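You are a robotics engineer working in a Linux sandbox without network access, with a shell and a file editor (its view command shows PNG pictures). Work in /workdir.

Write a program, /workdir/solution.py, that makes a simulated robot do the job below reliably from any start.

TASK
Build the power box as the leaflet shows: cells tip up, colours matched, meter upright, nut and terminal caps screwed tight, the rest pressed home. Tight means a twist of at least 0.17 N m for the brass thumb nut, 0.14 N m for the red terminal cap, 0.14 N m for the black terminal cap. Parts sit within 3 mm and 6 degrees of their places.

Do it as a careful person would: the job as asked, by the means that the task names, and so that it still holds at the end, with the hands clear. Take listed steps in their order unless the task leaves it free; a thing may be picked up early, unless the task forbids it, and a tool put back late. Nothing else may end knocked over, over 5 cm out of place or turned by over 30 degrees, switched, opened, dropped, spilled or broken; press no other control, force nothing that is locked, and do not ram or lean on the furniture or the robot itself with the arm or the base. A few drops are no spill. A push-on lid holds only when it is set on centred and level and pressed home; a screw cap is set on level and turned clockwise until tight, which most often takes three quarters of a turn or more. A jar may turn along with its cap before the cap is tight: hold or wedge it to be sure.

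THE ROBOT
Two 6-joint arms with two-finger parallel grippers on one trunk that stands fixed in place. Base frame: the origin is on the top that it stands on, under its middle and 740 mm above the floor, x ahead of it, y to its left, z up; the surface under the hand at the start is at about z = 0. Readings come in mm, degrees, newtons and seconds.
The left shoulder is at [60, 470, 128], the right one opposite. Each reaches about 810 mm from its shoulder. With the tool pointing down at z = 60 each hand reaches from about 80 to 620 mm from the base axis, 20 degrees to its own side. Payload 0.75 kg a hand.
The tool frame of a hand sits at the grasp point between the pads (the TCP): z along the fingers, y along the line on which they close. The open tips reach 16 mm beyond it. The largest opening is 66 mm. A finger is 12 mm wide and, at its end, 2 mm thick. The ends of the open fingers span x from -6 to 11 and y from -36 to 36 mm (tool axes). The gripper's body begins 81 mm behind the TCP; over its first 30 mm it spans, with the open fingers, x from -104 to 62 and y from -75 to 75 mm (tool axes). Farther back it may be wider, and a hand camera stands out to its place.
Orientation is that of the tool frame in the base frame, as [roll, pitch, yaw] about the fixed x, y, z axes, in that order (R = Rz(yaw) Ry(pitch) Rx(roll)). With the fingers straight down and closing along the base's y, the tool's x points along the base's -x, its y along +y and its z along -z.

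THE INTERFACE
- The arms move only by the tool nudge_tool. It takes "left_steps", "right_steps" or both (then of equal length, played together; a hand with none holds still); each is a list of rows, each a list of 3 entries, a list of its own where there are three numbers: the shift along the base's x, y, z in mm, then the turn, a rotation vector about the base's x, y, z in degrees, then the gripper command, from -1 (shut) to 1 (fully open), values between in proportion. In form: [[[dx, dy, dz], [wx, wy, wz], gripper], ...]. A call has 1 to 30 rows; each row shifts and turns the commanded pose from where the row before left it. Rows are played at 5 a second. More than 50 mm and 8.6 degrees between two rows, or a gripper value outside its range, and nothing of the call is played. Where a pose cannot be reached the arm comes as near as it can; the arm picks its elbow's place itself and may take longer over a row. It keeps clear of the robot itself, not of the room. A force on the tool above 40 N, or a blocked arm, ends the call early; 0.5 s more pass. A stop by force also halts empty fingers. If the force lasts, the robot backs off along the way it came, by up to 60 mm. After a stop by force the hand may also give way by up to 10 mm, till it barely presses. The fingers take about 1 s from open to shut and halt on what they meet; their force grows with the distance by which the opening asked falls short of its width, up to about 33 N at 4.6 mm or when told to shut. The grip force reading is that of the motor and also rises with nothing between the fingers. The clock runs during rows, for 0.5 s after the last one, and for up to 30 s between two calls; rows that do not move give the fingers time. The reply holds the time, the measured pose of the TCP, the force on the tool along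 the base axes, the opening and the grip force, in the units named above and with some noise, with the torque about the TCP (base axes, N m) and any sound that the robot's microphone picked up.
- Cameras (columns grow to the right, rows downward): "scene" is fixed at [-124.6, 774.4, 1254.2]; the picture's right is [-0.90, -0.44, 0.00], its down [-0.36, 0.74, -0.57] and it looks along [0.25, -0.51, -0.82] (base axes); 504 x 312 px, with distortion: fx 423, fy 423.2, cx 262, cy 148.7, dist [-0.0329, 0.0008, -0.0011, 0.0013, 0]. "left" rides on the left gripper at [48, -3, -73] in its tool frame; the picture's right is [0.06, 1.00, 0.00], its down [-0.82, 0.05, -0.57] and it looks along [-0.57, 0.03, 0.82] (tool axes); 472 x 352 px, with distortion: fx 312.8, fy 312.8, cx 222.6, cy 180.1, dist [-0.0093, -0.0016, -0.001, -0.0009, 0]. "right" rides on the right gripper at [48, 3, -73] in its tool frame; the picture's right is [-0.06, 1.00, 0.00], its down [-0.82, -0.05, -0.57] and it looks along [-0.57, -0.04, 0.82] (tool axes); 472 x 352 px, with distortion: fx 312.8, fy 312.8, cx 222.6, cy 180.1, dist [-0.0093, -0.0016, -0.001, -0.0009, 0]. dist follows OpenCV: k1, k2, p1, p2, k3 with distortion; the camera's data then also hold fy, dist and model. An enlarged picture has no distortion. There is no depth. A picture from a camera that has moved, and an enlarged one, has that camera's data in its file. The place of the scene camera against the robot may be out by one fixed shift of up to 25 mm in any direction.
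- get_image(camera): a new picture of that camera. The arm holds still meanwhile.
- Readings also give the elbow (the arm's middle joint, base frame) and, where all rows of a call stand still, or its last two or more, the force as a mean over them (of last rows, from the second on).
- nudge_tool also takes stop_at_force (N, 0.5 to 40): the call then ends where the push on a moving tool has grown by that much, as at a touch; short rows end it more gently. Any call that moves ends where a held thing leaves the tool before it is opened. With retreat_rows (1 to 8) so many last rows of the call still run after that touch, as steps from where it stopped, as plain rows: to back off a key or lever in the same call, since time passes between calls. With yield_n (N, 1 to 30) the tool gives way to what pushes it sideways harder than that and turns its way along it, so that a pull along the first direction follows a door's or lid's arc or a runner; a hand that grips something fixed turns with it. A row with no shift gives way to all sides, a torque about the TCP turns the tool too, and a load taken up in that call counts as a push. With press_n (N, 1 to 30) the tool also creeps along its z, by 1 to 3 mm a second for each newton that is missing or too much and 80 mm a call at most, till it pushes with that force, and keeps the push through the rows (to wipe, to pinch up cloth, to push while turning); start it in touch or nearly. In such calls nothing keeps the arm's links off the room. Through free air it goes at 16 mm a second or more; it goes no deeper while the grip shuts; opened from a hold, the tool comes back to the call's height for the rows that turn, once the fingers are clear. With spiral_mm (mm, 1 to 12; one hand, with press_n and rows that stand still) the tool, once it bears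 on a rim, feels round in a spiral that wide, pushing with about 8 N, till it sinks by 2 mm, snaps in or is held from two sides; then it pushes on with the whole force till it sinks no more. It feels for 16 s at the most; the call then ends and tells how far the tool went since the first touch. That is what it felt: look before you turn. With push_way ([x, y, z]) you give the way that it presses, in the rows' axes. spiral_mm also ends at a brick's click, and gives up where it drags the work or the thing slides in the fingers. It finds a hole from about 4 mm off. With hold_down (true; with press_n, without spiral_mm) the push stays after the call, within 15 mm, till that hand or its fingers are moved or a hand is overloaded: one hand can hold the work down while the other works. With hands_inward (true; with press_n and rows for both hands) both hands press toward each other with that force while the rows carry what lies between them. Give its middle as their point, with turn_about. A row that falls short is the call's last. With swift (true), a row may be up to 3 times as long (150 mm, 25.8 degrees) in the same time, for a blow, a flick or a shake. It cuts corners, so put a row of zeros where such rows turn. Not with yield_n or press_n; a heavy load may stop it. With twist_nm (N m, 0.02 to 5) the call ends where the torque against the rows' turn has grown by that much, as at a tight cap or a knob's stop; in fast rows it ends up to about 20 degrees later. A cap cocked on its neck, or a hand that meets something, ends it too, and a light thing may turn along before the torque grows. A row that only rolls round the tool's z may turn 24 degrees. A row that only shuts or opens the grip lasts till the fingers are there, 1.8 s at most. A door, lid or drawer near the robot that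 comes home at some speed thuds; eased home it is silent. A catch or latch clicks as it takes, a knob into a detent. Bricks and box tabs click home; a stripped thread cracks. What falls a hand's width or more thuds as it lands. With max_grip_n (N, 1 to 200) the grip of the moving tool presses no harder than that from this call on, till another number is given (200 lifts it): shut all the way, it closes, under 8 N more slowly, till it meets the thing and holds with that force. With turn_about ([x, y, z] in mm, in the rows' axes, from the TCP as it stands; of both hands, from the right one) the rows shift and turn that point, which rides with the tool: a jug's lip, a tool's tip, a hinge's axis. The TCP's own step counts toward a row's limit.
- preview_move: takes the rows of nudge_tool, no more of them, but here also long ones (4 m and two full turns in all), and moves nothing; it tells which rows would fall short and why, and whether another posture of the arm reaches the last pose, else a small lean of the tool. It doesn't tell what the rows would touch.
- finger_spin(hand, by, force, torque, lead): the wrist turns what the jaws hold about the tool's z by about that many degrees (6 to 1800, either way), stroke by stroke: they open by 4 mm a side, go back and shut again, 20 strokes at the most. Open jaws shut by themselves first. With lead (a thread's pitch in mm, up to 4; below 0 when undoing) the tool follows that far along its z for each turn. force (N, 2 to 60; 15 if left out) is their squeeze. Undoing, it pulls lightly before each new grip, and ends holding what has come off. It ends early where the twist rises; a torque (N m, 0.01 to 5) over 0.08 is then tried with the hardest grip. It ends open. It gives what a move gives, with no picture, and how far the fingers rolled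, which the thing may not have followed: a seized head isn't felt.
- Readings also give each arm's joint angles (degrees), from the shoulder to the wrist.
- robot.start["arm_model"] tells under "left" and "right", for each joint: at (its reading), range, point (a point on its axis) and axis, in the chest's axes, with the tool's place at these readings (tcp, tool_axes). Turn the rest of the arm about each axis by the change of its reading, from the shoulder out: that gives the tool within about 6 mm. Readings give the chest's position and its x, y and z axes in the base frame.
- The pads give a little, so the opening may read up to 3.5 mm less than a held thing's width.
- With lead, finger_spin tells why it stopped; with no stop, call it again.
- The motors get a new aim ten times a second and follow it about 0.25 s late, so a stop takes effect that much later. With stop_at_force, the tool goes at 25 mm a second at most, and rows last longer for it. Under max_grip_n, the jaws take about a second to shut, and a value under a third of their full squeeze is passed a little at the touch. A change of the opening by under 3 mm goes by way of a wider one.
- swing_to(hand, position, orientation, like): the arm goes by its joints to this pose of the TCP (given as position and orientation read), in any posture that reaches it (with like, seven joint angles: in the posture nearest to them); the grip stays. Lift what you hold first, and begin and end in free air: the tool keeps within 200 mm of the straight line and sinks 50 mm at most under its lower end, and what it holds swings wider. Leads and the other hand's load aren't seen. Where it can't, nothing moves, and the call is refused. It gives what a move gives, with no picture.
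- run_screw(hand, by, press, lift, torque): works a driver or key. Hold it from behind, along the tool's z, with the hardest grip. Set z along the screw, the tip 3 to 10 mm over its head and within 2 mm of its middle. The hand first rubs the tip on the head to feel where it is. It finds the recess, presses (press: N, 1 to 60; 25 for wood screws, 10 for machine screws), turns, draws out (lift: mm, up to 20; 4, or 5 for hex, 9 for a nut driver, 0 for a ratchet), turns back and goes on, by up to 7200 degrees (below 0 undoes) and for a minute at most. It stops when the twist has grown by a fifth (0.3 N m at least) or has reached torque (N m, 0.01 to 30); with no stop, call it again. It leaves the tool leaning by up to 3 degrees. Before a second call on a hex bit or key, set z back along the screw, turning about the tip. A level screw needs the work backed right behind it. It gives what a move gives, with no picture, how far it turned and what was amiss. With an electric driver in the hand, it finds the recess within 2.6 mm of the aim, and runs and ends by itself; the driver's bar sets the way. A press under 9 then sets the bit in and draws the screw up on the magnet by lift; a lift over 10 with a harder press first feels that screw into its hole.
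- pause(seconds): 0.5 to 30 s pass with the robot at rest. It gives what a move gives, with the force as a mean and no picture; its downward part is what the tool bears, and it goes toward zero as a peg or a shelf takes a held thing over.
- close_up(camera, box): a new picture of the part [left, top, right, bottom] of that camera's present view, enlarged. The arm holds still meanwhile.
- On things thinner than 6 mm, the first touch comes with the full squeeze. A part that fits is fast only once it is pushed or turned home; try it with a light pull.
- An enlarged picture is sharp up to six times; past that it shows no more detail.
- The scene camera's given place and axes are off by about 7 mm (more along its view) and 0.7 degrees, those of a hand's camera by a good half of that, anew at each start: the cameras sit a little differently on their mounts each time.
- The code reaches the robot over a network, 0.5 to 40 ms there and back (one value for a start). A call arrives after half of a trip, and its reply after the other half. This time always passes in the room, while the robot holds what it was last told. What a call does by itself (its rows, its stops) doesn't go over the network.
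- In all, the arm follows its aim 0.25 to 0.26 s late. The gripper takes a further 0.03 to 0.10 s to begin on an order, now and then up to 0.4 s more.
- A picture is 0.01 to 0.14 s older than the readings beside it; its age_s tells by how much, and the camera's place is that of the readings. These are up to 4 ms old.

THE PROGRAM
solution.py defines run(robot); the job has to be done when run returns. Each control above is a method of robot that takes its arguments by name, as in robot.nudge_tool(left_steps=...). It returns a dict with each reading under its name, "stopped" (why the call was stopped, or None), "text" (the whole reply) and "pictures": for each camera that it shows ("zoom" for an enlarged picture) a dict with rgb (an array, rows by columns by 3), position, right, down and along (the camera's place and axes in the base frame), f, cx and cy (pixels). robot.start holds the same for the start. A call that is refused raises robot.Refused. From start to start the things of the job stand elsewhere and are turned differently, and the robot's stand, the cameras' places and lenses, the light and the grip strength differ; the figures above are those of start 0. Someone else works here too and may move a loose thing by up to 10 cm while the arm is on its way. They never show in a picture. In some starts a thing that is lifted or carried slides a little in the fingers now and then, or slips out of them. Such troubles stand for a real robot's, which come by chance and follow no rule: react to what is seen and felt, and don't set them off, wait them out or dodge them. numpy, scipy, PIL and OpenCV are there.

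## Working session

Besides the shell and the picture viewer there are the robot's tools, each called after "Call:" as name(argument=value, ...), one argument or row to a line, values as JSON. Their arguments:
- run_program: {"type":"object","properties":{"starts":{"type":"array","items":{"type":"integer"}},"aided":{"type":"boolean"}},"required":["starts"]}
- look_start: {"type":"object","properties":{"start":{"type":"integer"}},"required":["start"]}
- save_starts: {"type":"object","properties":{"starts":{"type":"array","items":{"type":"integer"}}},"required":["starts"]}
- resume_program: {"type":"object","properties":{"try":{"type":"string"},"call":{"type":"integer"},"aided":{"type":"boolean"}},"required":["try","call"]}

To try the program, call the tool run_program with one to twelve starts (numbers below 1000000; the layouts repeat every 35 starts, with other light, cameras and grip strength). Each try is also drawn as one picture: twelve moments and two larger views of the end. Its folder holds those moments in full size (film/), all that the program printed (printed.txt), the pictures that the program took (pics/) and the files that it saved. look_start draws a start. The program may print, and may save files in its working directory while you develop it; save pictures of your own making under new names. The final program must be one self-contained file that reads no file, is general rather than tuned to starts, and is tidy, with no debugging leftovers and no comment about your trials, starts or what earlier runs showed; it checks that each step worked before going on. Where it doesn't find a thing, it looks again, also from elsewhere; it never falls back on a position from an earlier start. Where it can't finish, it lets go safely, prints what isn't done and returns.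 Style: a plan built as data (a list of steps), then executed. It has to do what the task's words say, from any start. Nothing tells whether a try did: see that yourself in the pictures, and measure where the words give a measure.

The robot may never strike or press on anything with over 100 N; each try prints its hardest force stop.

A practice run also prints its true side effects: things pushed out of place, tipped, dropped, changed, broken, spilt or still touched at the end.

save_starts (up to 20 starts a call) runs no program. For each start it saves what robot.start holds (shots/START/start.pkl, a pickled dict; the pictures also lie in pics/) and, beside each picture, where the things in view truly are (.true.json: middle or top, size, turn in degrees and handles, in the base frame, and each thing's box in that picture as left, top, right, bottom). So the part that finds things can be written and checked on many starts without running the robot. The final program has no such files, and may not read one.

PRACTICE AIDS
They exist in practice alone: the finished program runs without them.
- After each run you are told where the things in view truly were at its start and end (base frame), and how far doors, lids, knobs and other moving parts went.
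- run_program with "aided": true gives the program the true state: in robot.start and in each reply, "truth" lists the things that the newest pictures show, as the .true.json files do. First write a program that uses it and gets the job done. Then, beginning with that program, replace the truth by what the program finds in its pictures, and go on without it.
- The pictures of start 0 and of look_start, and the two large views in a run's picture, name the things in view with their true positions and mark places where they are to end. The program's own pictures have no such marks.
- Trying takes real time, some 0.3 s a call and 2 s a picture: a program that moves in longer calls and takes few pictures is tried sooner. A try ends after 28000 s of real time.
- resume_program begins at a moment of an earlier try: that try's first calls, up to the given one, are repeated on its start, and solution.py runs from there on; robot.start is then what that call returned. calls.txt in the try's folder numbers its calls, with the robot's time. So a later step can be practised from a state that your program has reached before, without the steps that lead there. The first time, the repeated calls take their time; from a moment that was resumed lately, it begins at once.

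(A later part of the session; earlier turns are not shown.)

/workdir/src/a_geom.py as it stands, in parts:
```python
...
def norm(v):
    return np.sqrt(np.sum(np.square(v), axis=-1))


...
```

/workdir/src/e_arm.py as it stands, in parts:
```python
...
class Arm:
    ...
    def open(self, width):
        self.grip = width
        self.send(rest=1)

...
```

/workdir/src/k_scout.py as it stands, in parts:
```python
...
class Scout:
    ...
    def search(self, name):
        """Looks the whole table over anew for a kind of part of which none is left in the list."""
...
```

```bash
cd /workdir && cat src/x_truth.py src/x_debug.py; cat rng; W=170 ./rng 027_14 730 830 | head -150
```

```text
NAMES={'power box base':'base','power box hood':'hood','battery cell':'cell','contact plate':'plate','brass thumb nut':'nut','finned charger':'charger','switch knob':'knob','charging outlet':'outlet','volt meter':'meter','red terminal cap':'red cap','black terminal cap':'black cap'}
def thing_from_truth(t):
    k=KINDS.get(NAMES.get(t['name'],t['name']))
    if k is None: return None
    R=rz(t['yaw'])@ry(t['tilt']);return Thing(k,pose(R,np.array(t['centre'])-R@k.shape.middle-[0,0,.5*(k.shape.high[2]%2>.5)]))
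def dev_leaflet():
    return np.array([(495+z*.4,y,z) for y in range(-230,260,14) for z in range(0,260,14)],float)
class Spy:
    """keeps the newest truth"""
    def __init__(s,robot): s.robot=robot;s.start=robot.start;s.Refused=robot.Refused;DBG['truth']=robot.start.get('truth',[]);DBG['all']={}
    def __getattr__(s,n):
        def f(**k):
            r=getattr(s.robot,n)(**k)
            if r.get('truth'):
                DBG['truth']=r['truth']
                for t in r['truth']: DBG['all'][t['name'],tuple(t['centre'])]=t
            return r
        return f
def TRUTH(arm,thing,carrier,place):
    arm and arm.look();T=[(thing_from_truth(t),t) for t in DBG['truth']]
    c=[x for x in T if x[0] and x[0].kind is carrier.kind];m=[x for x in T if x[0] and x[0].kind is thing.kind]
    if c and m:
        d=[(apply(inv(c[0][0].T),x[0].middle)-place-thing.shape.middle,x[1]) for x in m];d=min(d,key=lambda x:norm(x[0]))
        LOG('  TRUTH',thing.kind.name,d[0],'yaw',d[1]['yaw'],'tilt',d[1]['tilt'],d[1]['foot_top_z'],'carrier',c[0][1]['centre'],c[0][1]['yaw'])
def WITNESS(site,arm,tag):
    o=[a for a in site.bench.arms if a is not arm][0];thing=arm.held or site.thing
    if DBG.get('witness'):
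        DBG['tag']='w'+tag;v=o.look(apply(site.frame,thing.shape.middle*.5),280 if thing.shape is HOOD else 170);DBG['tag']=None
        FIT(v,site.carrier.kind,site.carrier.T);FIT(v,thing.kind,arm.tool@arm.hold if arm.held else thing.T);LOG('  witness',tag,v.number)
    TRUTH(None,thing,site.carrier,site.step.place)
def dev_run(robot,run=None,call=None,upto=99,skip=0,hook=None,spare=550):
    import resource
    try: return dev_run2(robot,run,call,upto,skip,hook,spare)
    except Capped: print('capped')
    finally: LOG('USAGE',resource.getrusage(0).ru_maxrss//1000,'MB',time.process_time())
def dev_run2(robot,run,call,upto,skip,hook,spare):
    if run: B,first=dev_resume(robot,run,call)
    else: B=Builder(Spy(robot));B.prepare();first=skip
    c0=DBG['calls'];DBG['cap']=c0+spare
    if hook: hook(B)
    for i,step in list(enumerate(PLAN))[first:upto]:
        CHECKPOINT(B,i);LOG('=====',i,step.part);DBG['cap']=min(DBG['calls']+450,c0+spare+60*(i-first+1))
        try: B.carry_out(step)
        except Failed as e:
            LOG('GAVE UP',e);print('gave up',step.part,e);return B
        except Exception:
            import traceback;LOG('CRASH',traceback.format_exc());print('crash',step.part,traceback.format_exc()[-300:])
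            try: B.recover(None)
            except Exception: return B
            if step.part in('hood','plate'): return B
    CHECKPOINT(B,99);DBG['cap']+=100
    if upto>20: B.persist(B.finish)
    B.persist(B.stand_back);LOG('END',B.heard,B.unheard)
    return B
def CHECKPOINT(B,i):
    T=B.bench.things;ix=lambda t:None if t is None else T.index(t);arrays=lambda o:{k:v for k,v in vars(o).items() if isinstance(v,np.ndarray)}
    d=dict(step=i,calls=DBG['calls'],things=[{**{k:v for k,v in vars(t).items() if k not in('shape',)},'kind':t.kind.name,'carrier':ix(t.carrier)} for t in T],
        arms=[{**{k:v for k,v in vars(a).items() if k not in('robot','lens','reply','heard')},'held':ix(a.held)} for a in B.arms],bench=arrays(B.bench),scout=arrays(B.scout),heard=list(B.heard),unheard=B.unheard,
        sites=[(PLAN.index(s.step),ix(s.thing),B.arms.index(s.fitter),s.grasp) for s in B.sites])
    with open('states.pkl','ab') as f: pickle.dump(d,f)
def each(path):
    try:
        f=open(path,'rb')
        while True: yield pickle.load(f)
    except (EOFError,FileNotFoundError): return
def dev_resume(robot,run,call):
    robot=Spy(robot);st=dict(robot.start)
    if 'left_position' not in st: st=robot.pause(seconds=.5);DBG['calls']+=1
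    st['pictures']={h:robot.get_image(camera=h)['pictures'][h] for h in HANDS};robot.start=st;DBG['calls']+=2+call
    B=Builder(robot)
    d=[d for d in each(f'/workdir/runs/{run}/states.pkl') if d['calls']<=call][-1]
    T=B.bench.things=[Thing(KINDS[t['kind']],t['own']) for t in d['things']];get=lambda i:None if i is None else T[i]
    for t,s in zip(T,d['things']): vars(t).update(s,kind=t.kind,carrier=get(s['carrier']))
    for a,s in zip(B.arms,d['arms']): vars(a).update(s,held=get(s['held']));a.note(st)
    vars(B.bench).update(d['bench']);vars(B.scout).update(d['scout'])
    B.heard[:]=d['heard'];B.unheard=d['unheard']
    for i,t,a,g in d['sites']:
        s=Site(B.handler,PLAN[i]);s.thing,s.arm,s.fitter,s.grasp=T[t],B.arms[a],B.arms[a],g;B.sites.append(s)
    return B,d['step']
def TELL(arm,*names):
    arm.look();LOG('  TELL',[(t['name'][-6:],t['centre'],t['yaw'],t['tilt'],t['foot_top_z']) for t in DBG['truth'] if any(n in t['name'] for n in names)])
import time,pickle,re
np.set_printoptions(suppress=True,precision=2,linewidth=200)
DBG=dict(calls=0,t=0,views=0,quiet=False)
class Capped(BaseException): pass
def LOG(*a):
    if DBG['quiet']: return
    with open('log.txt','a') as f: print('%4d %6.1f'%(DBG['calls'],DBG['t']),*[round(float(x),2) if isinstance(x,float) else x for x in a],file=f)
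def TRACE(arm,control,arguments):
    DBG['calls']+=1;DBG['t']=arm.reply['t']
    if DBG['calls']>DBG.get('cap',1e9): LOG('CAPPED');raise Capped
    extra=[l for l in arm.reply['text'].split('\n') if l.strip() and 'joints allow' not in l and not re.match(r'(t|left_[a-z_ ]+|right_[a-z_ ]+|chest \w+):',l)]
    with open('trace.pkl','ab') as f: pickle.dump(dict(call=DBG['calls'],hand=arm.hand,control=control,args=arguments,aim=arm.aim.copy(),q=arm.q.copy(),held=arm.held and arm.held.kind.name,tag=DBG.get('tag'),reply={k:v for k,v in arm.reply.items() if k not in('pictures','truth')}),f)
    a={k:(len(v) if k.endswith('steps') else v) for k,v in arguments.items()}
    LOG('      >',control[:6],a,arm.tool[:3,3],'F',arm.force,'M',arm.reply[arm.hand+'_torque'],'w',arm.opening,arm.reply[arm.hand+'_grasp_force'],'STOP '+arm.reply['stopped'] if arm.reply['stopped'] else '',' / '.join(extra)[:400])
def KEEP(arm,view):
    DBG['calls']+=1;view.number=DBG['views'];DBG['views']+=1
    with open('views.pkl','ab') as f:
        pickle.dump(dict(png=cv2.imencode('.png',view.rgb)[1],f=view.f,cx=view.centre[0]+PIXEL_ORIGIN,cy=view.centre[1]+PIXEL_ORIGIN,right=view.read[:3,0],down=view.read[:3,1],along=view.read[:3,2],position=view.read[:3,3],q=view.q,opening=view.opening,hand=arm.hand,errors=arm.errors.copy(),given=arm.given_mount,bias=arm.bias,reading=view.reading,call=DBG['calls'],tag=DBG.get('tag')),f)
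def PS(T):
    return '[%.1f %.1f %.1f | %.1f %.1f %.1f]'%(*T[:3,3],*Rotation.from_matrix(T[:3,:3]).as_euler('xyz',degrees=True))
import warnings;warnings.filterwarnings('ignore','Gimbal')
def FIT(view,kind,T):
    if DBG['quiet']: return
    with open('fits.pkl','ab') as f: pickle.dump((view.number,kind.name,T),f)
#!/bin/bash
# rng RUN_START from to : log by call numbers; Q=1 drops calls
f=/workdir/runs/${1/_/_start}/log.txt
awk -v a=$2 -v b=$3 '$1>=a&&$1<=b' $f | sed -E 's/ +(left|right) joints allow[^]]*\]//g; s/> nudge_ \{.(l|r)(eft|ight)_steps.: /> \1{/; s/ \/? ?stops so far.*//; s/ +/ /g; s/^ ?([0-9]+) [0-9.]+ /\1 /' | awk '/ settle /{s=1;next} s&&/ > /&&!/STOP|heard/{s=0;next} {s=0;print}' | grep -v -E "${X:-witness}" | awk -v q=${Q:-0} '!(q&&/ > /&&!/STOP|heard/)' | cut -c1-${W:-170}
730 > r{5} [ 307.82 -161.64 100.86] F [ 1.9 1. -6.9] M [0.29, -0.1, -0.03] w 29.0 0.1 
730 ===== 13 charger
730 travel right [ -0. -12. 95. 15. 90. -90.] level 130 0 slack 11.34
731 > r{14} [ 376.62 -424.49 276.52] F [6.7 0.8 0.9] M [-0.14, -0.28, -0.09] w 29.0 0.1 
731 travel left [-65.96 4.51 97.3 -11.87 117.33 6.8 ] level 0 0 slack 12.0
732 > l{11} [128.05 213.45 203.59] F [-3.9 7.9 -1.7] M [-0.28, -0.03, 0.05] w 66.0 0.1 
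733 travel left [ -64.12 22.22 67.67 -36.93 115.19 -111.08] level 0 0 slack 12.0
734 > l{16} [126.83 59.42 237.09] F [-7. 13.4 -4.7] M [-0.07, -0.23, 0.1] w 66.0 0.1 
735 travel left [ -10.54 -8.59 114.52 -52.2 94.42 -129.52] level 0 0 slack 12.0
736 > l{13} [291.22 261.95 236.15] F [ 9.9 -1.2 2.2] M [0.18, 0.11, -0.24] w 66.0 0.1 
737 STUDY charger view 251 0.57 1.0 known 0.52 best charger 0.57 [ 2.79 4.29 0.32 0.88 -1.73 -0.55] [59.3 204.3 7.1 | 61.8 87.1 21.8]
737 route charger 109 [('left', '[83.7 191.1 17.5 | 178.2 42.5 48.8]', '[90.5 215.0 39.1 | 180.0 -45.0 0.0]'), ('left', '[100.0 190.1 51.5 | 180.0 -54.0 90.0]', '[269.0 -
737 travel left [-50.23 -8.04 151.33 -62.82 51.23 127.05] level 0 0 slack 3.26
738 > l{30} [109.51 207.64 56.99] F [ 2.9 -0.3 4.9] M [0.04, 0.14, -0.26] w 66.0 0.1 
739 > l{3} [100.22 212.12 48.26] F [ 4.7 -2.9 0.5] M [0.01, 0.17, -0.14] w 66.0 0.0 
740 locate charger view 254 0.64 1.0 known 0.63 best charger 0.7 [-3.96 -1.23 -0.9 -0.12 0.69 0.2 ] [55.2 203.0 6.4 | 65.6 87.8 25.8]
741 > l{1} [ 97.34 211.2 45.33] F [ 1. -0.8 3.7] M [0.11, -0.3, 0.03] w 66.0 0.0 
742 > l{4} [ 81.06 193.08 17.94] F [ 3.6 14.9 17.9] M [0.69, 0.14, -0.45] w 66.0 0.1 
751 between view 255 0.54 0.96 [-0.86 -0.82 0.25 -0.73 0.34 -0.37]
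752 > l{1} [ 75.88 190.86 18.17] F [-0.5 -3.9 -2.6] M [0.04, -0.22, 0.2] w 54.3 23.7 STOP stopped in row 1 (left hand): the force on the tool passed its limit at 47 N (th
752 gripped 54.3 of 55
752 travel left [-113.09 2.89 134.31 44.22 75.46 39.22] level 100 0 slack 2.69
753 > l{30} [ 89.92 215.94 79.34] F [-1.1 -2.4 4.7] M [0.19, -0.04, 0.17] w 54.1 23.5
754 > l{2} [ 90.12 215.14 68.28] F [-2.1 -1.2 3.7] M [0.15, -0.08, 0.26] w 54.1 22.8
755 gauge view 256 0.85 [ 0.08 -0.25 0.08 -0.06 1. 1. ]
756 > l{3} [ 88.71 215.03 48.84] F [-0.6 -1.4 5.1] M [0.16, -0.13, 0.26] w 54.1 22.8
758 sink 10.03 left 1.43 bearing 0.46
759 > l{2} [ 87.96 214.76 38.74] F [-0.9 -1.3 3.9] M [0.13, -0.22, 0.13] w 54.1 22.6
759 sink 1.43 left 0.41 bearing 0.42
759 put [99.4 242.7 30.9 | 90.7 -0.0 -0.1] [100.0 242.5 33.1 | 90.0 0.0 0.0]
760 > l{1} [ 87.95 214.98 38.54] F [-0.2 1.5 2.4] M [-0.04, -0.08, 0.03] w 66.0 0.0
761 > l{4} [ 60.24 214.59 67.88] F [ 1.8 -0.6 -7.9] M [-0.17, 0.14, -0.21] w 66.0 0.1
761 route charger 62 [('left', '[99.4 190.4 51.5 | 180.0 -54.0 90.0]', '[269.0 -117.5 72.4 | -179.9 35.9 88.4]')]
761 travel left [-84.47 33.89 86.99 5.13 117.3 2.56] level 160 0 slack 2.19
762 > l{19} [ 99.77 157.65 74.81] F [-0.3 -2.2 4. ] M [0.25, -0.12, -0.04] w 27.9 0.0
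763 locate charger view 257 0.56 0.83 known 0.7 best charger 0.62 [-0.78 -0.84 -1.1 0.35 -0.83 0.98] [98.1 241.9 32.2 | 90.3 -0.8 1.0]
764 > l{1} [ 98.43 157.29 73.77] F [-1.2 12.1 1.7] M [-0.29, -0.1, -0.12] w 27.9 0.0
765 > l{4} [ 98.24 187.9 52.35] F [ 0.6 -12.5 -5.3] M [0.26, 0.01, 0.02] w 27.9 0.0
767 between view 258 0.57 0.9 [ 0.09 -0.17 -0.39 -0.18 0.07 -0.26]
768 > l{1} [ 98.26 189.71 51.08] F [-1. 4.3 3. ] M [-0.31, 0.02, -0.03] w 15.2 22.9
768 gripped 15.2 of 16
768 travel left [-64.99 34.38 57.66 -16.51 61.17 29.27] level 70 0 slack 1.14
769 > l{24} [ 269.19 -115.8 168.5 ] F [-7.1 16.8 -2.7] M [0.35, 0.01, -0.05] w 15.2 22.7
770 sight view 259 0.0 0 [ 0. 0. 0.05 -0.12 -0.05 0. ] [348.3 -138.2 0.0 | 0.0 0.0 178.3]
770 travel left [-64.99 36.17 66.3 -19.09 51.29 33.47] level 0 0 slack 6.07
771 > l{5} [ 269.97 -115.93 109.13] F [ 0.1 -1. 3.6] M [0.31, 0.01, -0.1] w 15.2 23.0
772 sight view 260 0.56 131 [-0.73 0.16 -0.38 0.74 0.38 0.13] [347.5 -137.5 -1.1 | -0.8 -0.5 178.4]
773 gauge view 261 0.72 [-0.58 0. 0.58 -0.25 -3.17 0.25]
774 > l{2} [ 267.81 -116.4 105.96] F [-6.8 17.4 -2.6] M [-0.25, 0.02, 0.07] w 15.2 22.9
775 > l{3} [ 267.77 -116.45 93.72] F [ 0.5 -2.2 3.6] M [0.32, 0.01, -0.07] w 15.2 23.0
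776 gauge view 262 0.83 [-0. -0.04 0.08 0.19 -0.17 -0.12]
777 sight view 263 0.68 115 [ 0.14 -0.47 -1.01 -0.78 -0.46 0.01] [347.8 -138.3 -1.4 | -0.1 0.0 178.5]
778 over [-0.8 1.5 22.6 | -0.3 0.0 -0.5] [0. 0.] 10.8
778 TRUTH charger [-1.05 3.38 22. ] yaw -1.0 tilt 1 [42.0, 98.0] carrier [345.0, -133.0, 53.0] 179.0
779 > l{5} [ 269.02 -116.39 82.38] F [-6.6 14.1 3.1] M [-0.25, -0.11, 0.09] w 15.2 23.0
779 sink 15.56 left 4.0 bearing 3.51
780 > l{2} [ 269.26 -114.95 79.59] F [ 1.9 -5.1 5.5] M [-0.23, 0.09, 0.1] w 15.2 23.2
780 SUNK charger 0 4.29 [-0.2 -2.8 7.7 | -1.7 -0.5 -0.4]
781 > l{2} [ 268.59 -112.94 76.34] F [ 5.3 -11.5 11. ] M [0.0, -0.01, -0.1] w 15.2 22.9
781 pushed 4.0 [-0.3 -3.4 4.9 | -0.3 0.1 0.1] 5.01
782 > l{2} [ 268.91 -112.19 75.25] F [ 2.2 -5.4 10.3] M [-0.12, -0.09, 0.02] w 15.2 22.9
782 pushed 4.0 [-0.6 -4.0 3.9 | -0.1 0.1 0.0] 5.83
783 > l{2} [ 268.98 -112.06 75.23] F [ 2.2 -3.3 10.4] M [-0.23, -0.19, 0.02] w 15.2 22.7
783 pushed 4.0 [-0.4 -4.0 3.9 | -0.0 -0.0 -0.0] 6.35
784 > l{2} [ 268.91 -110.7 73.16] F [ 2.6 -3.8 16.3] M [-0.03, -0.17, 0.0] w 15.2 23.1
784 pushed 7.5 [-0.3 -5.7 1.7 | -0.3 -0.0 -0.1] 12.12
785 > l{2} [ 268.96 -110.68 73.16] F [ 3.4 -8.3 13.6] M [-0.26, -0.3, 0.09] w 15.2 23.7
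785 pushed 7.5 [-0.3 -5.6 1.8 | -0.2 -0.1 -0.2] 8.48
786 > l{2} [ 268.83 -110.31 73.03] F [ 4. -10.5 16.4] M [-0.37, -0.19, 0.09] w 15.2 22.3
786 pushed 11.0 [-0.1 -6.1 1.6 | -0.4 -0.1 -0.3] 10.79
787 > l{2} [ 268.69 -109.03 72.65] F [ 1.9 -9.3 17.4] M [-0.48, -0.53, 0.14] w 15.4 23.1
787 pushed 14.5 [0.3 -7.6 1.1 | -0.6 -0.2 -0.6] 12.21
788 > l{2} [ 267.81 -109.49 72.28] F [ 3.8 -10. -2.8] M [0.07, 0.12, 0.02] w 15.4 23.2
789 gauge view 264 0.71 [-1.33 0. 0.21 -0.63 -7. 0.5 ]
790 sight view 265 0.67 110 [-0.02 0.04 -0.05 0.17 0.13 -0.19] [347.7 -138.4 -1.6 | -0.2 -0.1 178.3]
790 entered [0.4 -1.0 4.6 | 6.7 0.8 -0.1] []
790 TRUTH charger [ 0.06 -2.6 4. ] yaw -1.0 tilt 8 [20.0, 84.0] carrier [345.0, -133.0, 53.0] 179.0
791 > l{1} [ 266.88 -108.55 72.1 ] F [ 0.5 -1.5 -2.3] M [-0.15, -0.25, 0.04] w 20.2 0.1
792 > l{5} [267.56 -85.45 113.12] F [ 8.2 -17.4 -1.8] M [-0.16, -0.22, 0.08] w 20.2 0.1
793 sight view 266 0.65 172 [-0.05 0.33 0.02 -0.11 -0.07 0.11] [347.7 -138.0 -1.5 | -0.1 -0.0 178.4]
794 INSPECT charger view 267 0.39 200 [-0.9 1.2 4.5 | 2.6 1.9 0.3]
794 TRUTH charger [ 1.06 -2.59 4. ] yaw -1.0 tilt 7 [21.0, 84.0] carrier [345.0, -133.0, 53.0] 179.0
795 > l{4} [ 268.37 -132.71 110.64] F [-9. 19.5 -1.8] M [-0.28, -0.01, 0.05] w 20.2 0.1
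796 > l{1} [ 268.54 -133.1 110.78] F [-1.4 3.6 1.2] M [0.19, 0.19, -0.06] w 0.0 17.4
797 > l{2} [ 268.66 -133.45 105.61] F [ 1.2 -1.7 4.9] M [0.32, -0.03, -0.09] w 0.0 16.5
798 sink 16.78 left 8.4 bearing 6.02
799 > l{2} [ 271.06 -133.93 97.05] F [-4.2 11. 10.3] M [-0.29, -0.05, 0.09] w 0.0 17.5
800 > l{2} [ 270.42 -133.49 96.97] F [-4.8 8.2 15.2] M [-0.39, -0.3, 0.09] w 0.0 17.2
801 > l{2} [ 269.62 -131.95 96.84] F [-3.3 5.8 20. ] M [-0.53, -0.14, 0.1] w 0.0 16.9
801 PRESSED charger [1.47 2.07 5.95] []
802 > l{2} [ 269.48 -132.37 96.73] F [-1.6 5.5 -2.5] M [-0.15, 0.08, 0.06] w 0.0 17.0
803 > l{4} [ 270.98 -115.74 129.03] F [ 10. -20.5 -0.5] M [-0.17, -0.26, 0.04] w 0.0 17.1
804 sight view 268 0.59 117 [-0.38 -0.43 -0.4 0.03 -0.13 0.26] [347.4 -138.1 -1.7 | -0.2 0.1 178.6]
805 INSPECT charger view 269 0.66 113 [-0.4 2.0 6.4 | 3.5 0.9 -0.3]
805 TRUTH charger [ 0.06 -2.6 4. ] yaw -1.0 tilt 7 [21.0, 83.0] carrier [345.0, -133.0, 53.0] 179.0
805 travel left [ 0. -12. 95. -15. 90. 90.] level 0 0 slack 12.0
806 > l{15} [389.74 412.22 285.76] F [10.4 -0.9 4.1] M [-0.11, -0.24, 0.04] w 0.0 17.4
806 travel right [ 66.58 -14.72 109.98 -18.86 52.28 -147.67] level 0 0 slack 12.0
807 > r{19} [ 267.42 -137.97 242.83] F [4.5 8.1 4.2] M [-0.23, 0.17, -0.07] w 66.0 0.0
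808 travel right [ 25.42 -12.06 103.86 10.13 87.3 -81.19] level 0 0 slack 12.0
809 > r{17} [ 315.48 -315.57 224.77] F [-6. -2.2 -6.6] M [0.02, -0.31, -0.01] w 66.0 0.2
810 travel right [ 75.99 -10.99 107.53 -23.75 89.28 -16.97] level 0 0 slack 12.0
811 > r{7} [ 210.27 -219.93 215.84] F [ 1.6 -1.1 1. ] M [0.29, 0.09, 0.11] w 66.0 0.0
812 locate charger view 270 0.48 0.45 known 1.0 best charger 0.54 [-0.15 3.08 4.56 -6.95 -0.28 0.32] [267.3 -136.4 22.9 | 6.8 0.5 179.0]
812 CHECKED [-0.0 0.2 4.8 | 6.9 0.4 0.4]
812 TROUBLE the charger does not sit in its place
812 travel right [ 73.92 18.02 68.99 -31.3 112.92 -59.71] level 0 0 slack 12.0
813 > r{7} [ 261.66 -136.53 248.57] F [ -4.1 -14.9 -5.5] M [0.25, 0.06, 0.1] w 66.0 0.0
814 travel right [ 25.95 -11.69 102.62 10.12 88.1 -80.78] level 0 0 slack 12.0
815 > r{9} [ 316.68 -312.37 231.58] F [9.6 5.8 4.5] M [-0.26, 0.18, 0.02] w 66.0 0.0
816 travel right [ 76.1 -10.63 106.29 -23.76 90.03 -17.46] level 0 0 slack 12.0
817 > r{7} [ 209.13 -217.89 220.55] F [2. 2.1 2.5] M [0.31, 0.1, 0.08] w 66.0 0.0
818 STUDY charger view 273 0.5 0.47 known 1.0 best charger 0.36 [ 1.71 0.37 0.98 -0.26 -0.41 -0.44] [269.2 -136.2 23.9 | 7.0 0.9 178.5]
818 TROUBLE the charger is not where it was seen
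818 travel right [ 60.92 -1.79 81.01 -7.52 113.96 -29.78] level 0 0 slack 12.0
819 > r{5} [ 230.15 -222.44 291.84] F [-5.5 -9.2 -8.3] M [0.18, -0.22, -0.02] w 66.0 0.1
822 travel right [ 56.36 -7.17 89.44 -22.75 110.87 -29.88] level 0 0 slack 12.0
823 > r{5} [ 272.58 -287.46 293.05] F [ 4.5 10.4 6.2] M [-0.13, 0.26, -0.08] w 66.0 0.1
825 travel right [ 57.33 0.89 77.81 -13.16 109.32 -59.6 ] level 0 0 slack 12.0
826 > r{7} [ 279.35 -219.71 291.97] F [-5.3 -9.3 -6.9] M [-0.16, 0.01, -0.05] w 66.0 0.0
829 travel right [ 54.28 0.61 79.42 -33.54 101.05 -85.83] level 0 0 slack 12.0
830 > r{6} [ 354.69 -254.53 311.98] F [5.4 8.5 6.7] M [-0.09, 0.28, -0.16] w 66.0 0.0
```

```bash
cd /workdir && cat > drift.py <<'E'
import re,sys,glob,numpy as np
from collections import defaultdict
D=defaultdict(list)
for run in sys.argv[1:]:
  for f in sorted(glob.glob(f'runs/{run}_start*/log.txt')):
    cur=None
    for l in open(f):
        m=re.search(r'SUNK (.*) \d+ [-\d.]+ \[(.*?) \|',l)
        if m: cur=[m[1],np.array(m[2].split(),float),[],l.split()[0]]
        m=re.search(r'pushed (\S+) \[(.*?) \|',l)
        if m and cur: cur[2].append((float(m[1]),np.array(m[2].split(),float)))
        m=re.search(r'entered \[(.*?) \| (.*?)\] (.*)',l)
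        if m and cur and cur[2]:
            d=np.linalg.norm((cur[2][-1][1]-cur[1])[:2]);t=np.linalg.norm(np.array(m[2].split(),float)[:2])
            D[cur[0].split()[-1]].append((d,t,cur[2][-1][0],len(cur[2]),'snap' in m[3],f.split('/')[1],cur[3]))
for k,v in D.items():
    a=np.array([x[:5] for x in v],float)
    print(k,len(v),'drift',np.percentile(a[:,0],[50,90,100]).round(1),'tilt',np.percentile(a[:,1],[50,90,100]).round(1),'force',np.percentile(a[:,2],[50,90,100]),'n',np.percentile(a[:,3],[50,90,100]),'snap',a[:,4].mean().round(2))
print([(x[5][4:],x[6],round(x[0],1),round(x[1],1),x[2],x[4]) for x in D['charger']])
E
./py drift.py 026 027; Q=1 W=200 ./rng 027_22 700 790 | grep -v travel | head -60
```

```text
cell 206 drift [ 1.6  3.7 17.4] tilt [ 1.7  6.1 21.3] force [4.  7.5 7.5] n [2. 3. 6.] snap 0.0
plate 24 drift [0.9 1.6 2. ] tilt [0.4 0.7 1.4] force [4.  4.  7.5] n [3. 4. 7.] snap 0.0
nut 24 drift [0.3 0.7 1.3] tilt [1.  1.8 3. ] force [4. 4. 4.] n [2.  2.7 3. ] snap 0.0
fuse 69 drift [0.4 0.8 2.4] tilt [0.7 1.8 7.2] force [ 4.   7.5 11. ] n [1.  3.2 5. ] snap 1.0
relay 52 drift [0.2 0.5 2.4] tilt [ 0.6  1.6 28.3] force [ 7.5  10.65 14.5 ] n [3. 4. 4.] snap 0.87
charger 23 drift [0.7 1.8 4.8] tilt [0.7 1.8 6.7] force [ 7.5 11.  14.5] n [3. 5. 7.] snap 0.96
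hood 21 drift [1.9 3.5 5.1] tilt [0.6 1.2 1.4] force [ 4.   7.5 11. ] n [1. 3. 3.] snap 1.0
knob 21 drift [0.6 1.1 1.3] tilt [1.1 2.1 2.8] force [4. 4. 4.] n [1. 1. 2.] snap 1.0
outlet 21 drift [0.7 1.  1.2] tilt [0.6 1.  1. ] force [4. 4. 4.] n [1. 2. 3.] snap 1.0
meter 21 drift [0.6 1.1 1.3] tilt [1.2 1.9 2.8] force [ 4.   7.5 14.5] n [1. 2. 7.] snap 0.9
cap 40 drift [0.4 1.1 1.5] tilt [1.3 6.2 8.7] force [4. 4. 4.] n [2. 2. 3.] snap 0.02
[('start0', '1088', np.float64(0.6), np.float64(0.5), 7.5, True), ('start1', '900', np.float64(0.4), np.float64(0.3), 7.5, True), ('start10', '875', np.float64(0.2), np.float64(0.5), 7.5, True), ('start11', '1197', np.float64(0.4), np.float64(1.6), 7.5, True), ('start2', '2286', np.float64(1.3), np.float64(0.7), 7.5, True), ('start4', '2260', np.float64(3.7), np.float64(1.5), 14.5, True), ('start5', '1060', np.float64(1.1), np.float64(1.5), 7.5, True), ('start6', '901', np.float64(0.4), np.float64(0.5), 4.0, True), ('start7', '1339', np.float64(1.9), np.float64(1.9), 7.5, True), ('start8', '760', np.float64(1.6), np.float64(2.4), 11.0, True), ('start9', '973', np.float64(0.7), np.float64(0.5), 7.5, True), ('start12', '875', np.float64(1.1), np.float64(0.7), 7.5, True), ('start13', '793', np.float64(0.8), np.float64(0.7), 7.5, True), ('start14', '780', np.float64(4.8), np.float64(6.7), 14.5, False), ('start15', '655', np.float64(0.7), np.float64(0.6), 7.5, True), ('start16', '686', np.float64(0.2), np.float64(0.3), 7.5, True), ('start17', '752', np.float64(0.4), np.float64(0.6), 7.5, True), ('start18', '952', np.float64(0.4), np.float64(1.3), 7.5, True), ('start19', '826', np.float64(0.8), np.float64(1.3), 7.5, True), ('start20', '725', np.float64(1.3), np.float64(1.4), 11.0, True), ('start21', '736', np.float64(0.9), np.float64(0.0),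 7.5, True), ('start22', '728', np.float64(0.3), np.float64(0.2), 4.0, True), ('start23', '662', np.float64(0.3), np.float64(0.5), 7.5, True)]
702 gauge view 286 0.9 [-0.17 0.25 0.17 -0.13 0. -0.25]
705 sink 10.12 left 1.3 bearing 3.99
705 put [162.2 -194.8 31.4 | 89.6 0.8 30.1] [161.2 -196.2 33.1 | 90.0 0.0 30.0]
707 route charger 59 [('right', '[188.4 -240.1 51.5 | -180.0 -54.0 120.0]', '[366.8 -89.9 72.3 | -179.9 36.0 179.9]')]
709 locate charger view 287 0.47 0.87 known 0.67 best charger 0.53 [ 0.2 0.72 -1.69 -0.38 -0.33 -0.33] [162.5 -194.0 31.2 | 89.5 -0.1 29.7]
714 between view 288 0.51 0.91 [-0.14 -0.22 -0.61 -0.29 -0.13 0.06]
715 gripped 15.0 of 16
717 sight view 289 0.0 0 [ 0. 0. 0.05 0.1 0.05 -0. ] [385.6 -10.0 0.0 | 0.0 0.0 -90.2]
719 sight view 290 0.44 68 [ 2.09 0.06 0.14 0.19 -0.02 0.04] [387.7 -9.9 0.2 | 0.1 0.1 -90.2]
720 gauge view 291 0.78 [0.67 0.12 0.04 0.12 0.17 0. ]
723 gauge view 292 0.84 [-0. -0. 0.08 0.19 0.17 -0.12]
724 sight view 293 0.47 118 [ 0.74 -0.5 -0.62 0.55 0.05 0.13] [388.2 -10.3 0.4 | 0.0 0.6 -90.0]
725 over [-1.8 0.8 20.9 | 0.2 -0.1 -0.8] [0. 0.] 10.8
725 TRUTH charger [ 0. 1. 21.] yaw -91.0 tilt 1 [41.0, 96.0] carrier [381.0, -14.0, 53.0] -90.0
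726 sink 13.89 left 2.78 bearing 1.84
727 sink 2.78 left 2.37 bearing 6.19
728 SUNK charger 0 4.2 [-0.1 0.3 7.8 | -0.3 -1.4 -0.3]
729 > r{2} [370.05 -91.02 74.13] F [1.8 6.8 9.4] M [-0.27, -0.02, -0.27] w 15.0 32.4 heard: snap
729 pushed 4.0 [-0.1 0.6 2.4 | 0.1 -0.3 0.2] 4.49
731 gauge view 294 0.85 [-0. -0.04 -0.04 0. -0. 0. ]
732 sight view 295 0.49 101 [-1.05 0.15 0.46 -0.15 0.12 -0.05] [387.2 -10.2 0.6 | -0.1 0.5 -90.1]
732 entered [-0.0 1.3 1.7 | 0.2 -0.1 0.3] ['snap']
732 TRUTH charger [1. 0. 2.] yaw -90.0 tilt 1 [22.0, 77.0] carrier [381.0, -14.0, 53.0] -90.0
734 ===== 14 hood
734 route hood 45 [('right', '[463.8 -341.3 138.8 | -179.3 18.2 -101.9]', '[386.4 -11.4 150.8 | 179.5 17.9 179.7]')]
736 sight view 296 0.74 55 [-0.42 0.66 -1.12 -0.33 -0.33 0.12] [386.8 -9.6 -0.5 | 0.2 0.2 -90.0]
738 locate hood view 297 0.7 0.31 known 0.67 best hood 0.76 [-1.06 0.85 0.86 0.37 0.57 -0.05] [464.1 -338.9 1.5 | 0.5 -0.1 -12.2]
742 between view 298 0.67 0.22 [ 0.24 0.06 -0.18 0.49 -0.09 -0.22]
743 gripped 11.5 of 12
745 sight view 299 0.0 0 [ 0. 0. 0.51 -0.16 0.23 0. ] [386.8 -9.6 0.0 | 0.0 0.0 -90.0]
747 sight view 300 0.0 0 [ 0. 0. 0.51 -0.16 0.23 0. ] [386.8 -9.6 0.0 | 0.0 0.0 -90.0]
748 gauge view 301 0.34 [-0.42 0.21 -0.04 0.62 -0.5 -0.25]
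751 gauge view 302 0.62 [-0.08 -0. 0. -0.06 0.33 -0.13]
752 sight view 303 0.0 0 [ 0. 0. 0.51 -0.16 0.23 0. ] [386.8 -9.6 0.0 | 0.0 0.0 -90.0]
753 over [-1.7 1.0 12.4 | 0.1 0.2 -0.1] [0. 0.] 6.8
753 TRUTH hood [-1. 0. 13.] yaw -90.0 tilt 2 [23.0, 164.0] carrier [381.0, -14.0, 53.0] -90.0
754 sink 9.36 left 1.66 bearing -2.37
755 sink 1.66 left -0.27 bearing -1.69
755 SUNK hood 0 5.28 [0.5 1.6 2.7 | -0.2 -0.5 -0.2]
756 pushed 4.0 [2.0 0.7 0.3 | -0.4 -0.8 -0.3] -0.75
757 pushed 4.0 [2.2 0.6 0.1 | -0.3 -0.9 -0.2] 1.25
758 > r{2} [385.77 -9.97 148.46] F [ 7. 12.8 17.4] M [-0.13, 0.11, -0.07] w 11.5 32.3 heard: snap
758 pushed 7.5 [2.3 -1.4 -0.7 | -0.4 -1.0 -0.3] 8.5
760 gauge view 304 0.58 [-0.08 0.42 -0.08 -0.44 -1.33 0.75]
761 sight view 305 0.0 0 [ 0. 0. 0.51 -0.16 0.23 0. ] [386.8 -9.6 0.0 | 0.0 0.0 -90.0]
761 entered [0.4 2.3 -0.7 | 1.4 -0.2 -0.2] ['snap']
761 TRUTH hood [0. 0. 0.] yaw -90.0 tilt 0 [12.0, 148.0] carrier [381.0, -14.0, 53.0] -90.0
767 sink 7.6 left 3.22 bearing 3.27
768 sink 3.22 left 3.2 bearing 5.32
771 PRESSED hood [ 0.59 -0.11 1.17] []
773 ===== 15 knob
773 route knob inf []
773 TROUBLE no hand can take the knob to its place
779 STUDY knob view 306 0.69 1.0 known 0.84 best knob 0.69 [ 2.06 0.92 1.26 -0.72 -0.25 -0.62] [490.1 6.2 1.3 | -0.1 0.2 -2.5]
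779 route knob inf []
779 TROUBLE no hand can take the knob to its place
785 STUDY knob view 309 0.7 0.95 known 0.84 best knob 0.69 [ 0.1 -0.4 0.23 0.06 -0.73 5.99] [490.3 5.9 1.5 | -0.0 -0.5 3.5]
785 route knob inf []
785 TROUBLE no hand can take the knob to its place
```

```bash
cd /workdir && ls runs/027_start22 runs/027_start22/film | head -40; cat routes.py; sed -n 1,60p dev.py
```

```text
runs/027_start22:
calls.txt
film
film.png
fits.pkl
log.txt
pics
printed.txt
solution.py
states.pkl
trace.pkl
views.pkl

runs/027_start22/film:
00_0s.png
01_37s.png
02_80s.png
03_122s.png
04_174s.png
05_245s.png
06_304s.png
07_427s.png
08_590s.png
09_731s.png
10_888s.png
11_1012s.png
exec(open('/workdir/dev.py').read())
from fake import Fake
for s in map(int,sys.argv[1:]):
    rb=Fake(globals(),s);arms=[Arm(rb,h,[]) for h in HANDS];arms[0].wall=250;arms[1].wall=120;B=Bench(arms);B.things=[t for t in map(thing_from_truth,truth(s)) if t];B.clutter=dev_leaflet();B.clutter=B.clutter[cKDTree([t.middle for t in B.things]).query(B.clutter)[0]>45];out=[];t0=time.time()
    b=B.named('base')[0].T;far=[int(min(norm((apply(b,p)-sh)[:2]) for sh in SHOULDER.values())) for p in ([-51,0,0],[-70,-30,0],[-70,30,0])]
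    for st in PLAN:
        c=[t for t in B.named(st.part) if t.carrier is None]
        on=B.named(st.onto)[0]
        if not c: t=Thing(KINDS[st.part],shift(*st.place));t.carrier=on;B.things.append(t);continue
        t=min(c,key=lambda t:(t.T[2,2]<.9,-B.elbow_room(t)))
        try:
            next_leg(B,t,on.T@shift(*st.place));cost,r=DBG['route']
            if cost>(110 if st.part=='charger' else 62): out.append('%s %.0f '%(st.part,cost)+' '.join('%s%d/%d'%(HANDS[h][0],angle((a.T@a.grasp(h,f))[:3,2],-EZ)+.5,angle((b.T@b.grasp(h,f))[:3,2],-EZ)+.5) for a,h,f,b in r))
        except Failed as e: out.append('NONE %s %s'%(st.part,t.middle.round()))
        t.own=shift(*st.place);t.carrier=on
    print(s,far,'%.0fs'%(time.time()-t0),'; '.join(out),flush=True)
import pickle,time,json,glob,os,sys
from PIL import Image
from plot import panel,grid
for f in ['head','x_debug']+sorted(os.path.basename(p)[:-3] for p in glob.glob('/workdir/src/[a-m]_*.py')):
    exec(compile(open(os.environ.get('SRC','/workdir/src')+f'/{f}.py').read(),f'src/{f}.py','exec'))
DBG['quiet']=True
def load_views(run,tags=None):
    out=[];f=open(f'/workdir/runs/{run}/views.pkl','rb');n=-1
    while True:
        try: d=pickle.load(f)
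        except EOFError: return out
        n+=1
        if tags and not (d['tag'] in tags if not callable(tags) else tags(d,n)): continue
        d['rgb']=cv2.imdecode(d['png'],1);v=View(d);v.number=n
        for k in('q','opening','hand','errors','given','call','tag'): setattr(v,k,d[k])
        v.bias=d.get('bias',np.eye(4));v.reading=d.get('reading',d['q'])
        v.arm=arm_of(v);v.arm.adopt(v);out.append(v)
def arm_of(v):
    a=Arm.__new__(Arm);a.hand=v.hand;a.errors=v.errors.copy();a.given_mount=v.given;a.bias=v.bias;a.q=v.q;a.opening=v.opening;a.side=1 if v.hand=='left' else -1;a.held=a.hold=None;a.grip=66;return a
def truth(n):
    seen={}
    for c in ['scene','left','right']:
        for t in json.load(open(f'/workdir/shots/{n if os.path.exists(f"/workdir/shots/{n}") else n%35}/pics/000_{c}.true.json'))['things']: seen[(t['name'],tuple(t['centre']))]=t
    return list(seen.values())
def sheet(ims,cols,out='/tmp/a.png',w=None):
    h=max(i.shape[0] for i in ims);ww=max(i.shape[1] for i in ims)
    M=np.zeros((h*((len(ims)+cols-1)//cols),ww*cols,3),np.uint8)
    for k,i in enumerate(ims): M[h*(k//cols):h*(k//cols)+i.shape[0],ww*(k%cols):ww*(k%cols)+i.shape[1]]=i
    if w: M=cv2.resize(M,None,fx=w/M.shape[1],fy=w/M.shape[1],interpolation=cv2.INTER_AREA)
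    Image.fromarray(M).save(out)
def draw(view,shape,T,img=None,k=1,others=(),text=None,gamma=.7):
    if img is None: img=cv2.resize((255*(view.rgb/255.)**gamma).astype(np.uint8),None,fx=k,fy=k)
    if text: cv2.putText(img,text,(3,14),0,.5,(255,255,0),1,cv2.LINE_AA)
    if shape is None: return img
    o=outline_of(view,shape,T,others,pitch=5)
    if len(o.points)==0: return img
    for p,s in zip((o.pixels(T)[0]+.5)*k-.5,o.signed):
        cv2.circle(img,(int(p[0]*16),int(p[1]*16)),10,(0,255,255) if s else (255,0,255),-1,cv2.LINE_AA,4)
    return img
S11=[0,1,2,3,4,7,10,14,20,27,29,30]
def bundle(build,par,free,obs,iters=8,reach=(8,6,4,4,3,3,3,3),sig=3.,priors=None):
    """obs: list of [views,T]"""
    par=dict(par);p0=dict(par);T0=[o[1].copy() for o in obs]
    for it in range(iters):
        rc=reach[min(it,len(reach)-1)]
        sh=build(**par);n=len(free);N=n+6*len(obs)
        shs=[build(**{**par,k:par[k]+1e-4}) for k in free]
        H=np.zeros((N,N));g=np.zeros(N);sc=[]
        for i,ob in enumerate(obs):
            vs,T=ob
            for v in vs:
                o=outline_of(v,sh,T,pitch=5)
                if len(o.points)<5: continue
                eye=apply(inv(T),v.camera[:3,3]);sp=1.5 ** round(math.log(max(5/v.scale(apply(T,sh.middle)),0.7),1.5))
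                allp=sh.edges(eye,sp)[1]
                from scipy.spatial import cKDTree
                idx=cKDTree(allp).query(o.points)[1]
                at,nrm,place,worth=o.seek(T,rc);w=max(.8,rc*.35)
                share=worth*np.exp(-.5*(place/w)**2);share*=(o.weight/(share.sum(1)+.25))[:,None]/w**2
                J=np.zeros((len(at),N))
```

View /workdir/runs/027_start22/film/11_1012s.png

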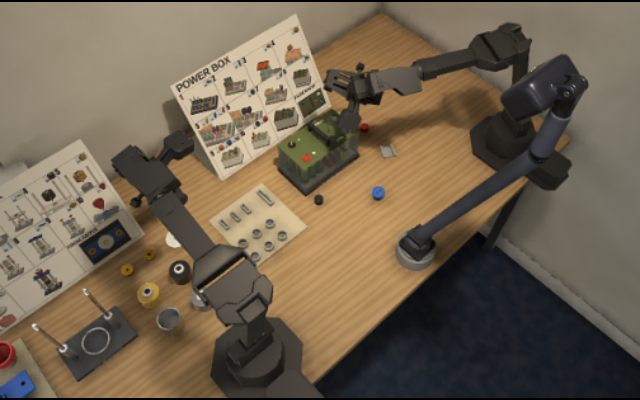

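```bash
cd /workdir && sed -n 60,200p dev.py | grep -n -A14 "^def state\|^def fits\|^def show"
```

```text
21:def fits(run): return {(n,k):T for n,k,T in each(f'/workdir/runs/{run}/fits.pkl')}
22:def show(run,numbers,cols=3,k=1,w=None,ret=False,overlay=True):
23-    F=fits(run) if os.path.exists(f'/workdir/runs/{run}/fits.pkl') else {};ims=[]
24-    for v in load_views(run,lambda d,n:n in numbers):
25-        im=draw(v,None,None,k=k,text=f'{run[4:]} #{v.number} {v.tag}')
26-        for (n,name),T in F.items():
27-            if n==v.number and overlay: draw(v,KINDS[name].shape,T,im,k=k)
28-        ims.append(im)
29-    if ret: return ims
30-    sheet(ims,cols,w=w)
31-def flat(v,T,z,half=20,k=10,gridstep=5):
32-    g=np.arange(-half*k,half*k)/k;X,Y=np.meshgrid(g,-g)
33-    im=sample((255*(v.rgb/255.)**.7).astype(np.uint8),v.project(apply(T,np.dstack([X,Y,X*0+z]))))
34-    for a in range(0,2*half*k,gridstep*k):
35-        for b in range(0,2*half*k,gridstep*k): cv2.circle(im,(a,b),2 if a==b==half*k else 1,(255,0,255),-1)
36-    return im
--
71:def state(run,call):
72-    d=[d for d in each(f'/workdir/runs/{run}/states.pkl') if d['calls']<=call][-1]
73-    arms=[Arm.__new__(Arm) for _ in range(2)];B=Bench(arms)
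74-    T=B.things=[Thing(KINDS[t['kind']],t['own']) for t in d['things']];get=lambda i:None if i is None else T[i]
75-    for t,s in zip(T,d['things']): vars(t).update(s,kind=t.kind,carrier=get(s['carrier']))
76-    vars(B).update(d['bench'])
77-    for a,s in zip(arms,d['arms']): a.bias=np.eye(4);a.wall=250 if s['hand']=='left' else -470-B.low[1];vars(a).update(s,held=get(s['held']))
78-    return B
```

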